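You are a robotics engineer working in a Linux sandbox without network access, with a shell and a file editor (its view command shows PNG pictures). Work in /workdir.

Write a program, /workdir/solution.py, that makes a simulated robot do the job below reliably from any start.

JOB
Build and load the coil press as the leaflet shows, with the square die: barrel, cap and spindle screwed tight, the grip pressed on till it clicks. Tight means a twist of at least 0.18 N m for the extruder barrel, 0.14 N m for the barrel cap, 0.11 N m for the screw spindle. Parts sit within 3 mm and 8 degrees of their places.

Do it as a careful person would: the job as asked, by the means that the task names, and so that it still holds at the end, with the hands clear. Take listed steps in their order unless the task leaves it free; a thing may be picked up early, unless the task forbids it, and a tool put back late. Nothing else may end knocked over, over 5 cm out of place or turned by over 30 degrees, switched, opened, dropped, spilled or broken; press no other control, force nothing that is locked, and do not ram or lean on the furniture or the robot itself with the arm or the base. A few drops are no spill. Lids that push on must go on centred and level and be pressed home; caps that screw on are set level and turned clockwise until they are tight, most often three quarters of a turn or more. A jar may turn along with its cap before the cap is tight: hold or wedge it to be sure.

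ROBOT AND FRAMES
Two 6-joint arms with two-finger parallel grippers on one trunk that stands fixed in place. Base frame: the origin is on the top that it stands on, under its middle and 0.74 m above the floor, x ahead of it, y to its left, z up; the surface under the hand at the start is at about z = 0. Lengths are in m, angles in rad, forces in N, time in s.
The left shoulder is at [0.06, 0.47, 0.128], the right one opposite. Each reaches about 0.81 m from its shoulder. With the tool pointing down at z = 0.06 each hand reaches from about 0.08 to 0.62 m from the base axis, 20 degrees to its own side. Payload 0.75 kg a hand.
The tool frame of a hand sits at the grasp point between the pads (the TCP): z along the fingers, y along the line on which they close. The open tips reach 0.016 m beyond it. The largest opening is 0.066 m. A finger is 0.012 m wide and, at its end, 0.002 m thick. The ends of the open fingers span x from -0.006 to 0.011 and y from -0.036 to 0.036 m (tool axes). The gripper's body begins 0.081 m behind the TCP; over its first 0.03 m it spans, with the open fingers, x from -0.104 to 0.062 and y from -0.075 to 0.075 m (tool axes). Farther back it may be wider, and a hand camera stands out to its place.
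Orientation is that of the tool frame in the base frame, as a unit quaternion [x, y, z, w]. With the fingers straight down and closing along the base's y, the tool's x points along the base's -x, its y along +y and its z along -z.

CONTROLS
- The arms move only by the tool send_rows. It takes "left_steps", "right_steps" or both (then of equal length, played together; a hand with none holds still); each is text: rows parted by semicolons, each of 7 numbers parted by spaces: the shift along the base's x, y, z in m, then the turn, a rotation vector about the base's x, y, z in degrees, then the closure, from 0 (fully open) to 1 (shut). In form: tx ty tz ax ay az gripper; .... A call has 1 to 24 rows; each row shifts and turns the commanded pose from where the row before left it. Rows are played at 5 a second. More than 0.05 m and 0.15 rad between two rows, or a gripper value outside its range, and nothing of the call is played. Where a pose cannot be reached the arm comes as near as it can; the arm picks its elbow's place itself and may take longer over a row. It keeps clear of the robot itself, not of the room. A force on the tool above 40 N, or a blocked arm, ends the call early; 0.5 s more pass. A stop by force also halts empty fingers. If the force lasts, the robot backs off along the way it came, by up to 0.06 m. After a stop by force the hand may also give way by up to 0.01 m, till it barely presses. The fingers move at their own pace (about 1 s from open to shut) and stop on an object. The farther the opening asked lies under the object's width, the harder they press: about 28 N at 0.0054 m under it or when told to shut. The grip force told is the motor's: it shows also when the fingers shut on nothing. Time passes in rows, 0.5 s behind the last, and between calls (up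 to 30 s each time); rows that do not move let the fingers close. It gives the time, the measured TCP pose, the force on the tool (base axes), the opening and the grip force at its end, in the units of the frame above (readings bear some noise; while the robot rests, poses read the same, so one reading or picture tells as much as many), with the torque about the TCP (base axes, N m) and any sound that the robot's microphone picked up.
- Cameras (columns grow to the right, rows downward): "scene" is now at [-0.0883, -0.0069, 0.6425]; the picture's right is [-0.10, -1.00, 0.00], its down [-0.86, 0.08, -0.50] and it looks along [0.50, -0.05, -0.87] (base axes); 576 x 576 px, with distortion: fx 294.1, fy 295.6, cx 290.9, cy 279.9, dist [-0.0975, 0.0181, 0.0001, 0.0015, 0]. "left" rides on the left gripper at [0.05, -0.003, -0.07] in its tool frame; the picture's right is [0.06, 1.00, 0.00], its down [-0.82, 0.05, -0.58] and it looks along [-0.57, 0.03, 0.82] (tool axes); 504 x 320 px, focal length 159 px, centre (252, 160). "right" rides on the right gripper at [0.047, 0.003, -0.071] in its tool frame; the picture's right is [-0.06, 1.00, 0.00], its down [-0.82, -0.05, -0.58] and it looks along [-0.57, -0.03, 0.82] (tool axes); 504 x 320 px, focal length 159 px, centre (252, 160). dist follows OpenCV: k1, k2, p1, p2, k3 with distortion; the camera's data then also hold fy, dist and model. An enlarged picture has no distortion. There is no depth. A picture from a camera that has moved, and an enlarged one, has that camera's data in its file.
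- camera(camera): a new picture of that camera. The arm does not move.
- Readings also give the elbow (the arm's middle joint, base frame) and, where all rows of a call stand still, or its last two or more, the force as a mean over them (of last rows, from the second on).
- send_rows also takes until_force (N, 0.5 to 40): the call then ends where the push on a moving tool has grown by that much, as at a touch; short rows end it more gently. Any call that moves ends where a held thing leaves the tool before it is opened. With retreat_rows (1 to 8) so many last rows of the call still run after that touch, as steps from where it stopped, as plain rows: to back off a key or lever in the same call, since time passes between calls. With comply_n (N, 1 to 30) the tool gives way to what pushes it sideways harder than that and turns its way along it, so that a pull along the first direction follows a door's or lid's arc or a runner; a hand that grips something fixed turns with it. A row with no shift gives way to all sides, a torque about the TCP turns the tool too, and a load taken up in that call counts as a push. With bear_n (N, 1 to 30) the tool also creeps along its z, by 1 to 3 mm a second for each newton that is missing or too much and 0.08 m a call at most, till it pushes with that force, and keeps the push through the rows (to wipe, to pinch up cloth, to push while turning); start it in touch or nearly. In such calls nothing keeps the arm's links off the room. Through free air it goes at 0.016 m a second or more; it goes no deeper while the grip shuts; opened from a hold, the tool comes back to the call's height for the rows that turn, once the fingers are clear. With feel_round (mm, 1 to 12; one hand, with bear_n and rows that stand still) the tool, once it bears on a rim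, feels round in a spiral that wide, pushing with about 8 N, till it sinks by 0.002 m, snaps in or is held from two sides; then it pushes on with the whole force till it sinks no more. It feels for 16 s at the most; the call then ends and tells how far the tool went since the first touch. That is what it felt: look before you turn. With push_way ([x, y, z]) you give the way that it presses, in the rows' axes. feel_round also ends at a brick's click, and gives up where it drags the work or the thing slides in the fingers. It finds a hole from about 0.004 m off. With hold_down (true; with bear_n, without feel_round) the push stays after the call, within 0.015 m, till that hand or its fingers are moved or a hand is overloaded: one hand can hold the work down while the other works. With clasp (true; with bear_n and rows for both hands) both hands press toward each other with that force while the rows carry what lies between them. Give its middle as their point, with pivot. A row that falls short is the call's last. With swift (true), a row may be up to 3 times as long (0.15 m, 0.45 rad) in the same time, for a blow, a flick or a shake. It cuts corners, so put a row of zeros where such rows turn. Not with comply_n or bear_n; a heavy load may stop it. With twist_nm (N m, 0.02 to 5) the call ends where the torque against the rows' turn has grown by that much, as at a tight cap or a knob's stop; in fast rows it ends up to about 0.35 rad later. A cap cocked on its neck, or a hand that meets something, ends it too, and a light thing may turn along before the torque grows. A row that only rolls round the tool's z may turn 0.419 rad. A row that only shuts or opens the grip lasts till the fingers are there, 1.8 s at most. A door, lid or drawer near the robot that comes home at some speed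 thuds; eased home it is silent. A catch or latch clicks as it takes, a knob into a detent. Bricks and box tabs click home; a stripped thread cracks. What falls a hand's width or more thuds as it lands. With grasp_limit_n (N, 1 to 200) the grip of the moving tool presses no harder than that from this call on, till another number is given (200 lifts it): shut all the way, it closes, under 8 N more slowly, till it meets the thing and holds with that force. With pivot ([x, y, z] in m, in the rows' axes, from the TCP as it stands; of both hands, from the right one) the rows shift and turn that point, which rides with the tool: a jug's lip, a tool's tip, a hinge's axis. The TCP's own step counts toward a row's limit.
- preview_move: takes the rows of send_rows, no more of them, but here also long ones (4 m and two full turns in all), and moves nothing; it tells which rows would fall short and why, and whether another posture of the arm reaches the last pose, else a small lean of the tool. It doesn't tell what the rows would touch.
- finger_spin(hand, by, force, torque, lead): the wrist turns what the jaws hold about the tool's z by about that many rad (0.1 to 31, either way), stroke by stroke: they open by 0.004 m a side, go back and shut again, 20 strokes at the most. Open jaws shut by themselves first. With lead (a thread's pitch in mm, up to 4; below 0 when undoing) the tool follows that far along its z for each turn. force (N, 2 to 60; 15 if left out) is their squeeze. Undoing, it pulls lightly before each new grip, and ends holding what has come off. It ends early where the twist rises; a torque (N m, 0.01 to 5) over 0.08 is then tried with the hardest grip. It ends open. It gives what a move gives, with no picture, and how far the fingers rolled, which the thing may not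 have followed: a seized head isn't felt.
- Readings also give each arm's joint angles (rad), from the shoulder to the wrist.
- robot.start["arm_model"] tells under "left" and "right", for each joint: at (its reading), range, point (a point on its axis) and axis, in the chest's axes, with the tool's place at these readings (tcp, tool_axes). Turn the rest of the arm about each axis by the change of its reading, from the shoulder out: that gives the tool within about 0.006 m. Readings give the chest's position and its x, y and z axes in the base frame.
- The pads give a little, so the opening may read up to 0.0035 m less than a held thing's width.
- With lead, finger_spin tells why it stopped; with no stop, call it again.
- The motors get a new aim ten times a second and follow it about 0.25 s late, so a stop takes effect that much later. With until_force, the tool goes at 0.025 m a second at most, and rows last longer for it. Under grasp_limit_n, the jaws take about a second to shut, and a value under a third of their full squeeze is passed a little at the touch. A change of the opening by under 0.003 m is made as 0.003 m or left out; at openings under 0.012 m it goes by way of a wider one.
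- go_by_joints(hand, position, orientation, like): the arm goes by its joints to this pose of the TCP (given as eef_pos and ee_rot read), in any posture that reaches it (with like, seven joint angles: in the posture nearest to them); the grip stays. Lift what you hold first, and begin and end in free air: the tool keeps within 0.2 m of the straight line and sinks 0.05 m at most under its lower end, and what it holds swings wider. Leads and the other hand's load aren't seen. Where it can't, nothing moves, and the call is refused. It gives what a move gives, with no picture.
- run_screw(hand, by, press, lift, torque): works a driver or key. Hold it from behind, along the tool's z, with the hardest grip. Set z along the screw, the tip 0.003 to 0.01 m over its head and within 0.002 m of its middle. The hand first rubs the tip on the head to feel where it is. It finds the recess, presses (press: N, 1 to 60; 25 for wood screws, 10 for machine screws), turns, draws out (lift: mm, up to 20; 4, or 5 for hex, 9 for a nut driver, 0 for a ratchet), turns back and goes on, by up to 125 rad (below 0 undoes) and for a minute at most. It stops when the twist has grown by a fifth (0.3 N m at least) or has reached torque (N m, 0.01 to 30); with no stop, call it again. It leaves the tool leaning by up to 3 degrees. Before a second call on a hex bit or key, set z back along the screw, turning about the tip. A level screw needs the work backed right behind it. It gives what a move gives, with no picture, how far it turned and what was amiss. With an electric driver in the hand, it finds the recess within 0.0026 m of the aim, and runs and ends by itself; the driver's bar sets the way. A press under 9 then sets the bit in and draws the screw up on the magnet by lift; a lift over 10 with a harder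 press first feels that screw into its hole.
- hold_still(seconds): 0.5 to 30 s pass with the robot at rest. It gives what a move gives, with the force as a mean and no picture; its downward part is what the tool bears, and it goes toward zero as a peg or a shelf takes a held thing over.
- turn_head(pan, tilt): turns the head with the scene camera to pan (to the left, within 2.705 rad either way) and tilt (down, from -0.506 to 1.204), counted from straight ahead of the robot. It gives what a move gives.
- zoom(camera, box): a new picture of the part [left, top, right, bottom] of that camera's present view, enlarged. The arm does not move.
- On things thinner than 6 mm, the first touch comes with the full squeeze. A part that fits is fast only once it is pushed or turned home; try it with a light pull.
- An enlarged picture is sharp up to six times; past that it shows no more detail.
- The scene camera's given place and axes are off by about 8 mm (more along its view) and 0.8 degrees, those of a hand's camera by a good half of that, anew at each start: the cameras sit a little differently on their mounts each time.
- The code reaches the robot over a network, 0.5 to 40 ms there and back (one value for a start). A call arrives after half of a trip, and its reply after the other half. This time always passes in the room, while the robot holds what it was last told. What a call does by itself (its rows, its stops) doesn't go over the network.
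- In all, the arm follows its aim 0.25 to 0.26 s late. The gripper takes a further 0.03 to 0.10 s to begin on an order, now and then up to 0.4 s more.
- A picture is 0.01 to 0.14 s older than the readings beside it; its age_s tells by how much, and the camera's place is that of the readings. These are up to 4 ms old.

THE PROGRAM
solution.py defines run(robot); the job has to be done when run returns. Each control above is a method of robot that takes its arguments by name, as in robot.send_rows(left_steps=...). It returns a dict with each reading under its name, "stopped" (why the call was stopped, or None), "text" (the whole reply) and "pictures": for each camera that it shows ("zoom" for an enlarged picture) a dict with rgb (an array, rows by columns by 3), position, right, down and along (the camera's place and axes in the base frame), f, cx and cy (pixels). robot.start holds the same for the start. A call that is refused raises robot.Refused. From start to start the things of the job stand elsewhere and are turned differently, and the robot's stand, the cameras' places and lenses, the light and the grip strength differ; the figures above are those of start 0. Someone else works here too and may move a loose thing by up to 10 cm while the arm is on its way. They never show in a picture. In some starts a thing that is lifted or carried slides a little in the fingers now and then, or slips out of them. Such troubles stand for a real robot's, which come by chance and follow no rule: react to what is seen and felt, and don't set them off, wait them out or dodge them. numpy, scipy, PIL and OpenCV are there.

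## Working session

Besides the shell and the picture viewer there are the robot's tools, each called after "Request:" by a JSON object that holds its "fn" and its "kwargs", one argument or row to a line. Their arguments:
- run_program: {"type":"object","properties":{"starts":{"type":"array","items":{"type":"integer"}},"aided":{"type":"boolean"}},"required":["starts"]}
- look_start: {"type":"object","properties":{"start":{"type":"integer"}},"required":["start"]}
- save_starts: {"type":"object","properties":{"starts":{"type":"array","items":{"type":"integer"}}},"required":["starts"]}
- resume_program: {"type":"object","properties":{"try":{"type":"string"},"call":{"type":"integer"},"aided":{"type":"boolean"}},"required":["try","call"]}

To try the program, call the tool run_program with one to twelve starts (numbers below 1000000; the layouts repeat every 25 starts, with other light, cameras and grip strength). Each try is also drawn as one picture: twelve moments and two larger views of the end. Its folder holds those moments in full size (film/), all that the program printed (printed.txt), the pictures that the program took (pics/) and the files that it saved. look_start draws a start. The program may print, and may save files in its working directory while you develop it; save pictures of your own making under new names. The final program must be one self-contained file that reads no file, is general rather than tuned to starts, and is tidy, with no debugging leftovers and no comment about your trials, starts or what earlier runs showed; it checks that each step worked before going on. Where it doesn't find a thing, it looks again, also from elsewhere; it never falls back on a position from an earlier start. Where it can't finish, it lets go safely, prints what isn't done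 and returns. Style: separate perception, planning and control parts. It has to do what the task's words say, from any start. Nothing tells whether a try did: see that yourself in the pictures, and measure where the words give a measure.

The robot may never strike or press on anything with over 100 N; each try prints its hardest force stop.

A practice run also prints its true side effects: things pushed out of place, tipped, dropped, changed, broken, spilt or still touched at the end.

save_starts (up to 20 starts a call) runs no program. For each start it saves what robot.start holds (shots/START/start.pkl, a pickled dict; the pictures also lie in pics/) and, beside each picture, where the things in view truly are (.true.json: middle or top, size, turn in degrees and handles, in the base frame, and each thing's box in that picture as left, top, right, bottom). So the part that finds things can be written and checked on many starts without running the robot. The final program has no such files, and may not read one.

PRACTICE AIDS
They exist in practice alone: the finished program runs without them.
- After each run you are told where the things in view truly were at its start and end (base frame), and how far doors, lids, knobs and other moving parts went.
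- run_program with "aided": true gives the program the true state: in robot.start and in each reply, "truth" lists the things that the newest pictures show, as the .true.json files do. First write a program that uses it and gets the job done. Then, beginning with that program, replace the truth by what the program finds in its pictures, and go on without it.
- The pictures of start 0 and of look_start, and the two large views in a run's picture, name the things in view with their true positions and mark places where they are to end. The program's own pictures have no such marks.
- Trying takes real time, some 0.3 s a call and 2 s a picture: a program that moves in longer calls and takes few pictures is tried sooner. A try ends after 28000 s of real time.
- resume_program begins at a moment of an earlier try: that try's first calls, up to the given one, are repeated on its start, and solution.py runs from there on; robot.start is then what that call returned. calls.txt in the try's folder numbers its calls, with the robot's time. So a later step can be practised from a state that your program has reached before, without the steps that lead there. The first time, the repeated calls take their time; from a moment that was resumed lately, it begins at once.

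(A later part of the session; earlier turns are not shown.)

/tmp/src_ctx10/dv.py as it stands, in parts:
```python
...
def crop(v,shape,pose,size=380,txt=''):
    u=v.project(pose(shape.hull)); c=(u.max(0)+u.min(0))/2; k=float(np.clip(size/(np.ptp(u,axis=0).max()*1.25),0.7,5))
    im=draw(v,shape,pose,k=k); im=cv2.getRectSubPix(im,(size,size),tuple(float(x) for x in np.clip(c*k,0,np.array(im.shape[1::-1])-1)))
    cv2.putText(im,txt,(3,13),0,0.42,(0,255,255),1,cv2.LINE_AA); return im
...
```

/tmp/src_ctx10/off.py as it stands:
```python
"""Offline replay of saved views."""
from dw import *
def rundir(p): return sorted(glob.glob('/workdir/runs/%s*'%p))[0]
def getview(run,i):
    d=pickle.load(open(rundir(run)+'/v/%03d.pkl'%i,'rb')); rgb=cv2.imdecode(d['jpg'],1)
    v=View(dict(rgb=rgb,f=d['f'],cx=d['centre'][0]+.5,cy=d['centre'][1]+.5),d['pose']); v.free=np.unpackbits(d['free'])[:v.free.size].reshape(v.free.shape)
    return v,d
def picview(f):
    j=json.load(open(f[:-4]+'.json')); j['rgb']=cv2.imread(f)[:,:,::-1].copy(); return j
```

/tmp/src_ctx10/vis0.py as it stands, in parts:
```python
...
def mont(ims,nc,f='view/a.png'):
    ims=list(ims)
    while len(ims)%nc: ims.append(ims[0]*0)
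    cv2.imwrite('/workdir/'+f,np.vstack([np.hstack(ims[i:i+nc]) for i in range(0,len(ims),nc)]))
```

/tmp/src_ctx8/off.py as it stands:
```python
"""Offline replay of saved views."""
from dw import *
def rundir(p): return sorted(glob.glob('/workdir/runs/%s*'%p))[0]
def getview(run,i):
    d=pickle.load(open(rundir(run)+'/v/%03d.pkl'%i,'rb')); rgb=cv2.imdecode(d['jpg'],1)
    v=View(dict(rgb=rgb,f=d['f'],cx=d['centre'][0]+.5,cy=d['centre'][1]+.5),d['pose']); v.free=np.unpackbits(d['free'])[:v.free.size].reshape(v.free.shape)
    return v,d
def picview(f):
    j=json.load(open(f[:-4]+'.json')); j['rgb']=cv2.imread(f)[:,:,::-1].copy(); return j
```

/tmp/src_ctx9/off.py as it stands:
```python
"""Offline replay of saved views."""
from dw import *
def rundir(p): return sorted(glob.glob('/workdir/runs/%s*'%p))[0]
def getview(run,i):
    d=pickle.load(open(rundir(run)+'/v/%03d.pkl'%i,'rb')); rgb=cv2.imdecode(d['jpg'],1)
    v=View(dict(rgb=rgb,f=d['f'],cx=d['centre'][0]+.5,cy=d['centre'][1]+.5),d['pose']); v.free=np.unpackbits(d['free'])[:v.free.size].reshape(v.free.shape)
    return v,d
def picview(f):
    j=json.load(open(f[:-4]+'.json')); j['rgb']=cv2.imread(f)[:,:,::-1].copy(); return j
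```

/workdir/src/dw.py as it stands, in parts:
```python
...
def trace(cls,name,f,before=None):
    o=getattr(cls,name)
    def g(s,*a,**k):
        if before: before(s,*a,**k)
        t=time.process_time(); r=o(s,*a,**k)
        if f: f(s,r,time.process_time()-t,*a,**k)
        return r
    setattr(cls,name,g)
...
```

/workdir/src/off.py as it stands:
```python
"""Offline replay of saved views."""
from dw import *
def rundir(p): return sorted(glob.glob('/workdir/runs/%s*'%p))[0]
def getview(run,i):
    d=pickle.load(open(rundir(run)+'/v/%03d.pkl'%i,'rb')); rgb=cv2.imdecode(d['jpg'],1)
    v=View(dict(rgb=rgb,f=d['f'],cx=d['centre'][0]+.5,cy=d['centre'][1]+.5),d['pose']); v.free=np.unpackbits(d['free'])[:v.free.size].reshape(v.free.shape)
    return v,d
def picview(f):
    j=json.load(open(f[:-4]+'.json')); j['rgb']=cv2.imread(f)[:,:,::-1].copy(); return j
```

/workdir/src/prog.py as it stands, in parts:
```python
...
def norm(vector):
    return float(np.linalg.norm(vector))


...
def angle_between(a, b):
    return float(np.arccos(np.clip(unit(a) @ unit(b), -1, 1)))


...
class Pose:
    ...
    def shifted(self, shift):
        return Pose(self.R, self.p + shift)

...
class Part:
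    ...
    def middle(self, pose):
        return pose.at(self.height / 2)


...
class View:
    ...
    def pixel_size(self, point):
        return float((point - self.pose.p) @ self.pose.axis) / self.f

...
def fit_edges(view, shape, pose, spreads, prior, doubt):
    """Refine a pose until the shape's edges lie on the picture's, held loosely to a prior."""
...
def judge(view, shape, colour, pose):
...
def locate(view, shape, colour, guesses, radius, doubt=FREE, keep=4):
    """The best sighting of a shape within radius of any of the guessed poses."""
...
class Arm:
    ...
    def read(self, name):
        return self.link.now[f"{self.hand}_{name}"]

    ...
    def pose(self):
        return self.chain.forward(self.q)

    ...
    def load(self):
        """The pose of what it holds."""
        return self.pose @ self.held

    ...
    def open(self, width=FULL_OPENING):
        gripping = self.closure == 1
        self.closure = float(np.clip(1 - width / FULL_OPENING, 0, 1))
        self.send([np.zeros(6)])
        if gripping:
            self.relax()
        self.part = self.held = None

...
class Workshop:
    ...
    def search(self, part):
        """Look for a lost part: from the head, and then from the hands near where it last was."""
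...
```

View /workdir/view/a.png

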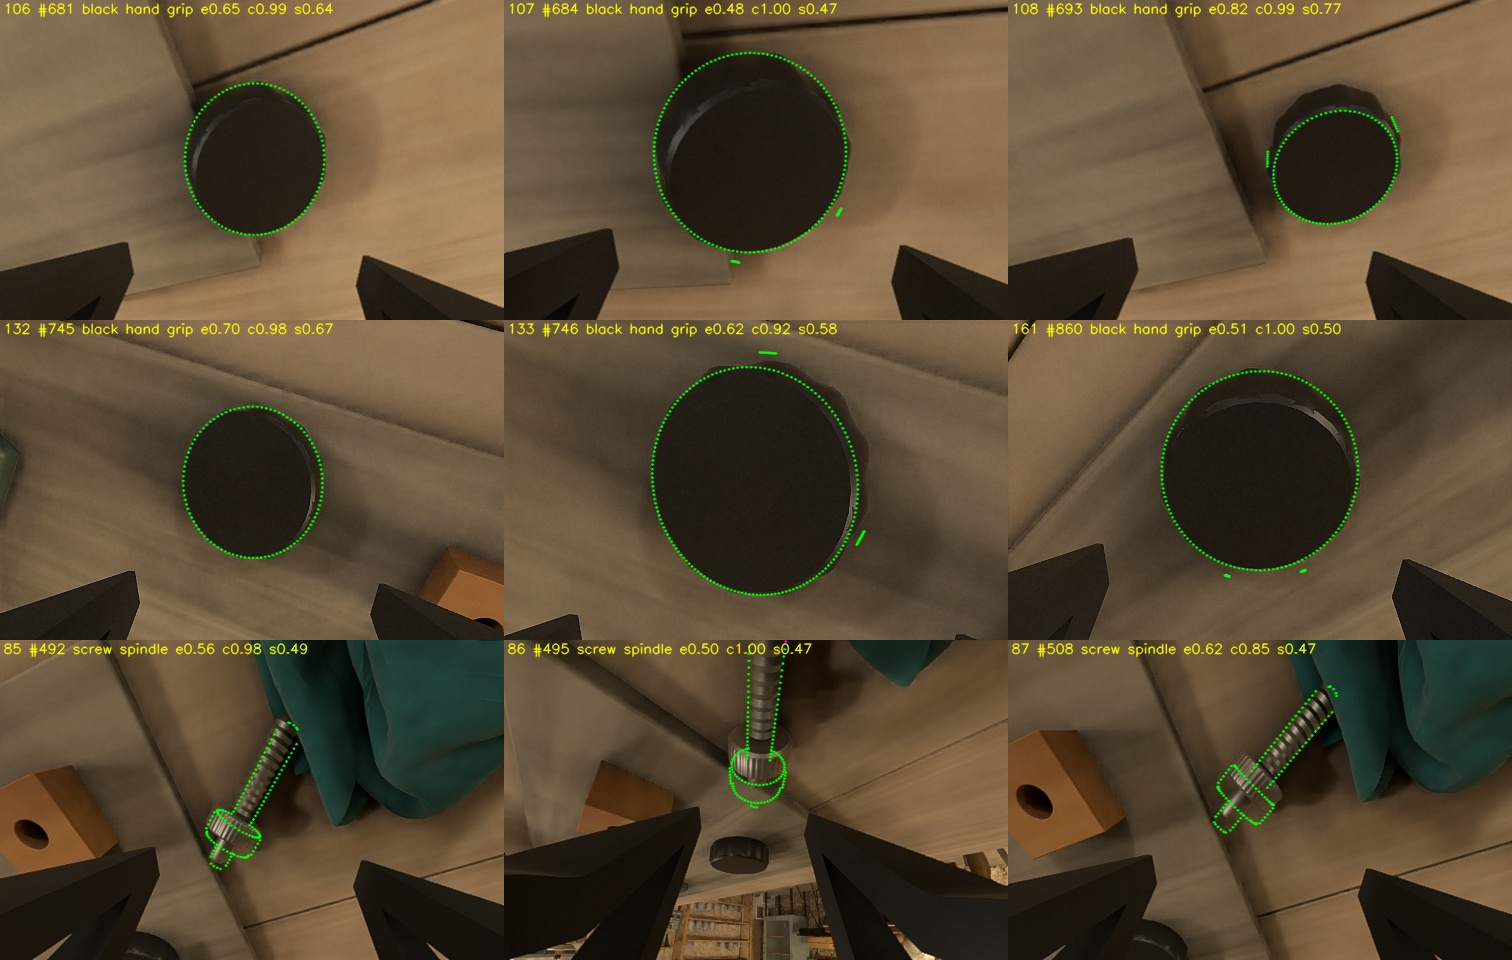

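```bash
cd /workdir && cat > exp/q8.py <<'EOF'
import sys; sys.path.insert(0,'/workdir/src')
from off import *
import re
part=eval(sys.argv[1])
for d in sorted(glob.glob('/workdir/runs/05[134]*')):
    T=open(d+'/trace.txt').read().split('\n'); n=0; o=[]
    for l in T:
        m=re.search(r' c(\d+) . '+part.name[-12:]+r' \[(.*?)\].*mid-stand \[(.*?)\] TRUE mid-stand \[(.*?)\] \S+ t(\d+)',l)
        if m and n<6:
            D=pickle.load(open(d+'/v/%03d.pkl'%int(m[1]),'rb'))
            if D['radius']==.03 and D['shape'].screen is None:
                r=D['result']; n+=1
                t=np.degrees(angle_between(r.pose.axis,Z)); t=min(t,180-t); tt=int(m[5]); tt=min(tt,180-tt)
                if r.sure: o.append('%.2f:%.0f/%d%s'%(angle_between(D['pose'].p-part.middle(r.pose),Z),t,tt,'!!' if abs(t-tt)>9 else ''))
    if o: print(d[-3:],*o,end=' | ')
print()
EOF
for p in GRIP CAP PISTON WHITE_PLUG RED_PLUG; do echo $p; OMP_NUM_THREADS=1 python exp/q8.py $p; done
```

```text
GRIP
151 0.44:1/0 0.43:1/0 | 164 0.46:1/0 0.28:2/0 0.59:1/0 | 177 0.18:24/23 0.32:2/0 | 182 0.16:21/22 0.24:21/22 0.21:21/22 | 184 0.31:3/0 0.17:16/0!! | 190 0.30:18/18 0.39:21/18 | 194 0.41:2/0 0.21:21/0!! 0.12:4/0 0.22:21/0!! | 197 0.43:2/0 0.21:26/0!! 0.24:33/0!! | 167 0.58:0/0 0.66:0/0 | 179 0.51:1/0 0.19:3/0 | 180 0.17:18/0!! 0.33:3/0 | 181 0.33:2/0 0.31:5/0 | 185 0.38:1/0 0.36:5/0 0.35:30/0!! 0.35:31/0!! 0.35:1/0 0.34:1/0 | 188 0.23:22/0!! | 211 0.51:37/16!! 0.53:0/0 0.67:17/0!! | 212 0.49:0/0 0.16:7/0 | 216 0.37:20/19 0.20:2/0 0.20:3/0 0.33:28/0!! | 218 0.21:24/24 0.70:0/0 | 220 0.48:1/0 0.10:2/0 | 221 0.50:0/0 0.17:23/0!! | 
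CAP
151 0.43:1/0 0.44:0/0 | 152 0.30:1/0 0.20:2/0 | 160 0.22:2/0 0.44:0/0 0.30:3/0 0.38:0/0 0.30:3/0 0.46:0/0 | 164 0.50:0/0 0.32:0/0 | 165 0.46:1/0 | 167 0.42:1/0 0.15:1/0 0.57:1/0 | 177 0.43:1/0 0.33:2/0 | 179 0.44:0/0 0.39:1/0 0.12:1/0 | 182 0.24:2/0 | 184 0.46:0/0 0.19:1/0 | 190 0.35:0/0 | 194 0.19:0/0 0.21:4/0 | 197 0.48:1/0 0.48:0/0 0.23:1/0 | 167 0.40:1/0 0.15:1/0 | 179 0.44:0/0 0.21:3/0 | 180 0.41:18/20 0.47:21/20 0.52:0/0 0.35:0/0 0.35:0/0 | 181 0.30:2/0 0.21:1/0 | 185 0.28:3/0 | 188 0.20:1/0 | 211 0.40:0/0 0.68:0/0 | 212 0.37:1/0 0.32:1/0 | 216 0.14:1/0 0.21:2/0 | 218 0.69:1/0 | 220 0.48:1/0 0.76:0/0 | 221 0.44:1/0 0.18:0/0 | 
PISTON
151 0.43:1/0 0.47:1/0 0.16:4/0 | 152 0.43:1/0 0.32:20/0!! 0.31:1/0 | 153 0.31:0/0 0.30:20/0!! 0.33:20/0!! 0.34:21/0!! 0.33:20/0!! 0.33:21/0!! | 160 0.42:0/0 | 164 0.15:2/32!! 0.18:3/32!! 0.15:31/32 0.18:4/0 | 165 0.42:2/0 | 167 0.51:0/0 0.29:17/0!! | 177 0.42:0/0 0.45:1/0 | 179 0.28:8/0 0.32:21/0!! | 182 0.45:1/0 0.34:1/0 | 184 0.31:1/0 0.14:3/0 | 190 0.40:1/0 | 194 0.50:90/90 0.27:89/90 | 197 0.45:1/0 0.49:1/0 | 167 0.51:0/0 0.29:19/0!! | 179 0.28:3/0 0.30:10/0!! | 180 0.47:0/0 | 181 0.15:3/0 0.19:3/0 | 185 0.38:1/0 0.31:20/0!! | 188 0.23:6/0 | 211 0.35:1/0 0.30:19/0!! | 212 0.79:0/0 0.39:0/0 | 216 0.43:1/0 0.34:2/0 | 218 0.33:1/0 0.13:2/0 | 220 0.96:13/0!! | 221 0.47:31/30 | 
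WHITE_PLUG
151 0.40:1/0 0.16:0/0 | 152 0.17:1/0 | 153 0.60:1/0 | 160 0.44:0/0 | 164 0.43:0/0 0.60:1/0 | 165 0.54:1/0 | 167 0.19:0/0 0.15:1/0 | 177 0.21:1/0 | 179 0.45:0/0 0.29:0/0 | 182 0.18:88/90 0.33:1/0 | 184 0.44:89/90 | 190 0.50:1/0 | 194 0.48:0/0 | 197 0.18:89/90 0.47:1/0 | 167 0.19:0/0 0.28:1/0 | 179 0.46:0/0 0.28:0/0 | 180 0.47:0/0 | 181 0.34:90/90 0.46:0/0 | 185 0.36:1/0 0.17:1/0 | 188 0.21:7/0 | 211 0.41:0/0 | 212 0.50:1/0 | 216 0.18:1/0 0.46:1/0 0.34:1/0 | 218 0.51:1/0 | 220 0.46:0/0 | 221 0.16:1/0 0.45:0/0 | 
RED_PLUG
151 0.46:0/0 | 152 0.48:1/0 0.45:0/0 | 153 0.44:1/0 0.45:0/0 | 160 1.00:0/0 | 164 0.48:0/0 | 165 0.29:89/90 | 167 0.18:1/0 | 177 0.49:0/0 0.44:0/0 | 179 0.21:0/0 | 182 0.54:0/0 0.34:1/0 | 184 0.16:30/30 0.20:1/0 | 190 0.36:89/90 | 194 0.24:89/90 | 197 0.46:0/0 | 167 0.17:1/0 | 179 0.21:0/0 | 180 0.47:0/0 | 181 0.69:0/0 | 185 1.03:0/0 0.30:0/0 | 188 0.34:0/0 | 211 0.21:1/0 | 212 0.38:1/0 | 216 0.22:0/0 | 218 0.41:1/0 0.16:0/0 | 220 0.44:0/0 0.34:1/0 | 221 0.46:1/0 0.45:0/0 | 
```

```bash
cd /workdir && cat > exp/q9.py <<'EOF'
import sys; sys.path.insert(0,'/workdir/src')
from off import *
import re
part=eval(sys.argv[1])
for d in sorted(glob.glob('/workdir/runs/05[34]*')):
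    T=open(d+'/trace.txt').read().split('\n'); n=0; o=[]
    for l in T:
        m=re.search(r' c(\d+) . '+part.name[-12:]+r' \[(.*?)\].*mid-stand \[(.*?)\] TRUE mid-stand \[(.*?)\] \S+ t(\d+)',l)
        if m and n<3:
            v,D=getview(d.split('/')[-1],int(m[1]))
            if D['radius']==.01 and D['shape'].screen is None:
                n+=1; g=D['guesses'][0]; r=D['result']
                true=part.middle(r.pose)+(np.array(m[4].split(),float)-np.array(m[3].split(),float))/1000
                a=locate(v,part.shape,None,[g],.01); b=locate(v,part.shape,None,[g],.003,CLOSE)
                f=lambda s:'s%.2f e%.2f %5.1f'%(s.score,s.edges,1000*(part.middle(s.pose)-true)@g.axis)
                if norm(a.pose.p-b.pose.p)>.002: print(d[-7:],m[1],'view %.0f'%np.degrees(angle_between(part.middle(g)-v.pose.p,g.axis)),'guess %5.1f'%(1000*(part.middle(g)-true)@g.axis),'| wide',f(a),'| close',f(b),flush=True)
                else: o.append(1)
EOF
OMP_NUM_THREADS=1 python exp/q9.py SPINDLE
```

```text
tart182 98 view 57 guess  -3.9 | wide s0.50 e0.60  -0.9 | close s0.49 e0.60  -2.5
tart180 113 view 101 guess -11.1 | wide s0.58 e0.64  -1.2 | close s0.44 e0.46 -13.4
tart212 87 view 74 guess  -9.8 | wide s0.50 e0.55  -4.9 | close s0.50 e0.69 -11.8
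tart221 86 view 58 guess   5.2 | wide s0.47 e0.50  15.5 | close s0.42 e0.61   1.1
tart221 88 view 70 guess   9.5 | wide s0.47 e0.56   6.0 | close s0.51 e0.65   2.3
```

```bash
cd /workdir && cat > exp/q10.py <<'EOF'
import sys; sys.path.insert(0,'/workdir/src')
from off import *
part=SPINDLE; ims=[]
for run,i in (('054_start212',86),('054_start212',87),('054_start221',85),('054_start221',87),('054_start180',112)):
    v,D=getview(run,i); r=D['result']; res=[]
    for dz in np.arange(-.012,.0121,.002):
        g=r.pose.shifted(dz*r.pose.axis); s=judge(v,part.shape,None,fit_edges(v,part.shape,g,np.geomspace(2.5,1.3,5),g,D['doubt'] if D['doubt'] is not None else FREE)); res.append(s)
    print(run,i,D['radius'],'%.2f'%(1000*v.pixel_size(r.pose.p)),' '.join('%.0f:%.0f/%.0f'%(1000*(part.middle(s.pose)-part.middle(r.pose))@r.pose.axis,100*s.score,100*s.edges) for s in res))
    b=max(res,key=lambda s:s.score+s.edges)
    ims+=[crop(v,part.shape,r.pose,300,'%d as found'%i),crop(v,part.shape,b.pose,300,'best sum')]
mont(ims[::2]+ims[1::2],5)
EOF
OMP_NUM_THREADS=1 python exp/q10.py
```

```text
054_start212 86 0.03 0.57 -12:52/50 -9:44/40 -8:44/41 -5:46/50 -4:41/39 -2:52/62 0:57/60 3:50/54 4:53/62 5:51/58 8:37/40 10:41/50 12:41/44
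054_start212 87 0.01 0.30 -12:41/57 -11:36/49 -7:50/69 -6:39/50 -4:47/56 0:39/44 -0:50/55 3:36/40 3:48/52 8:38/41 8:48/51 11:37/39 12:46/49
054_start221 85 0.03 0.46 -12:46/47 -10:47/50 -8:47/50 -6:48/52 -4:50/56 -2:52/57 0:50/56 2:45/52 4:48/53 6:47/53 8:46/52 10:40/49 12:39/47
054_start221 87 0.03 0.44 -11:47/51 -11:47/48 -8:54/59 -7:51/52 -4:50/59 -3:48/52 0:52/61 2:50/55 4:45/59 6:44/51 8:41/55 9:41/50 12:39/50
054_start180 112 0.03 0.66 -14:46/48 -10:45/44 -7:41/44 -6:41/44 -5:44/48 -2:43/47 0:51/52 2:50/52 3:39/47 5:43/51 8:43/49 9:46/52 13:40/49
```

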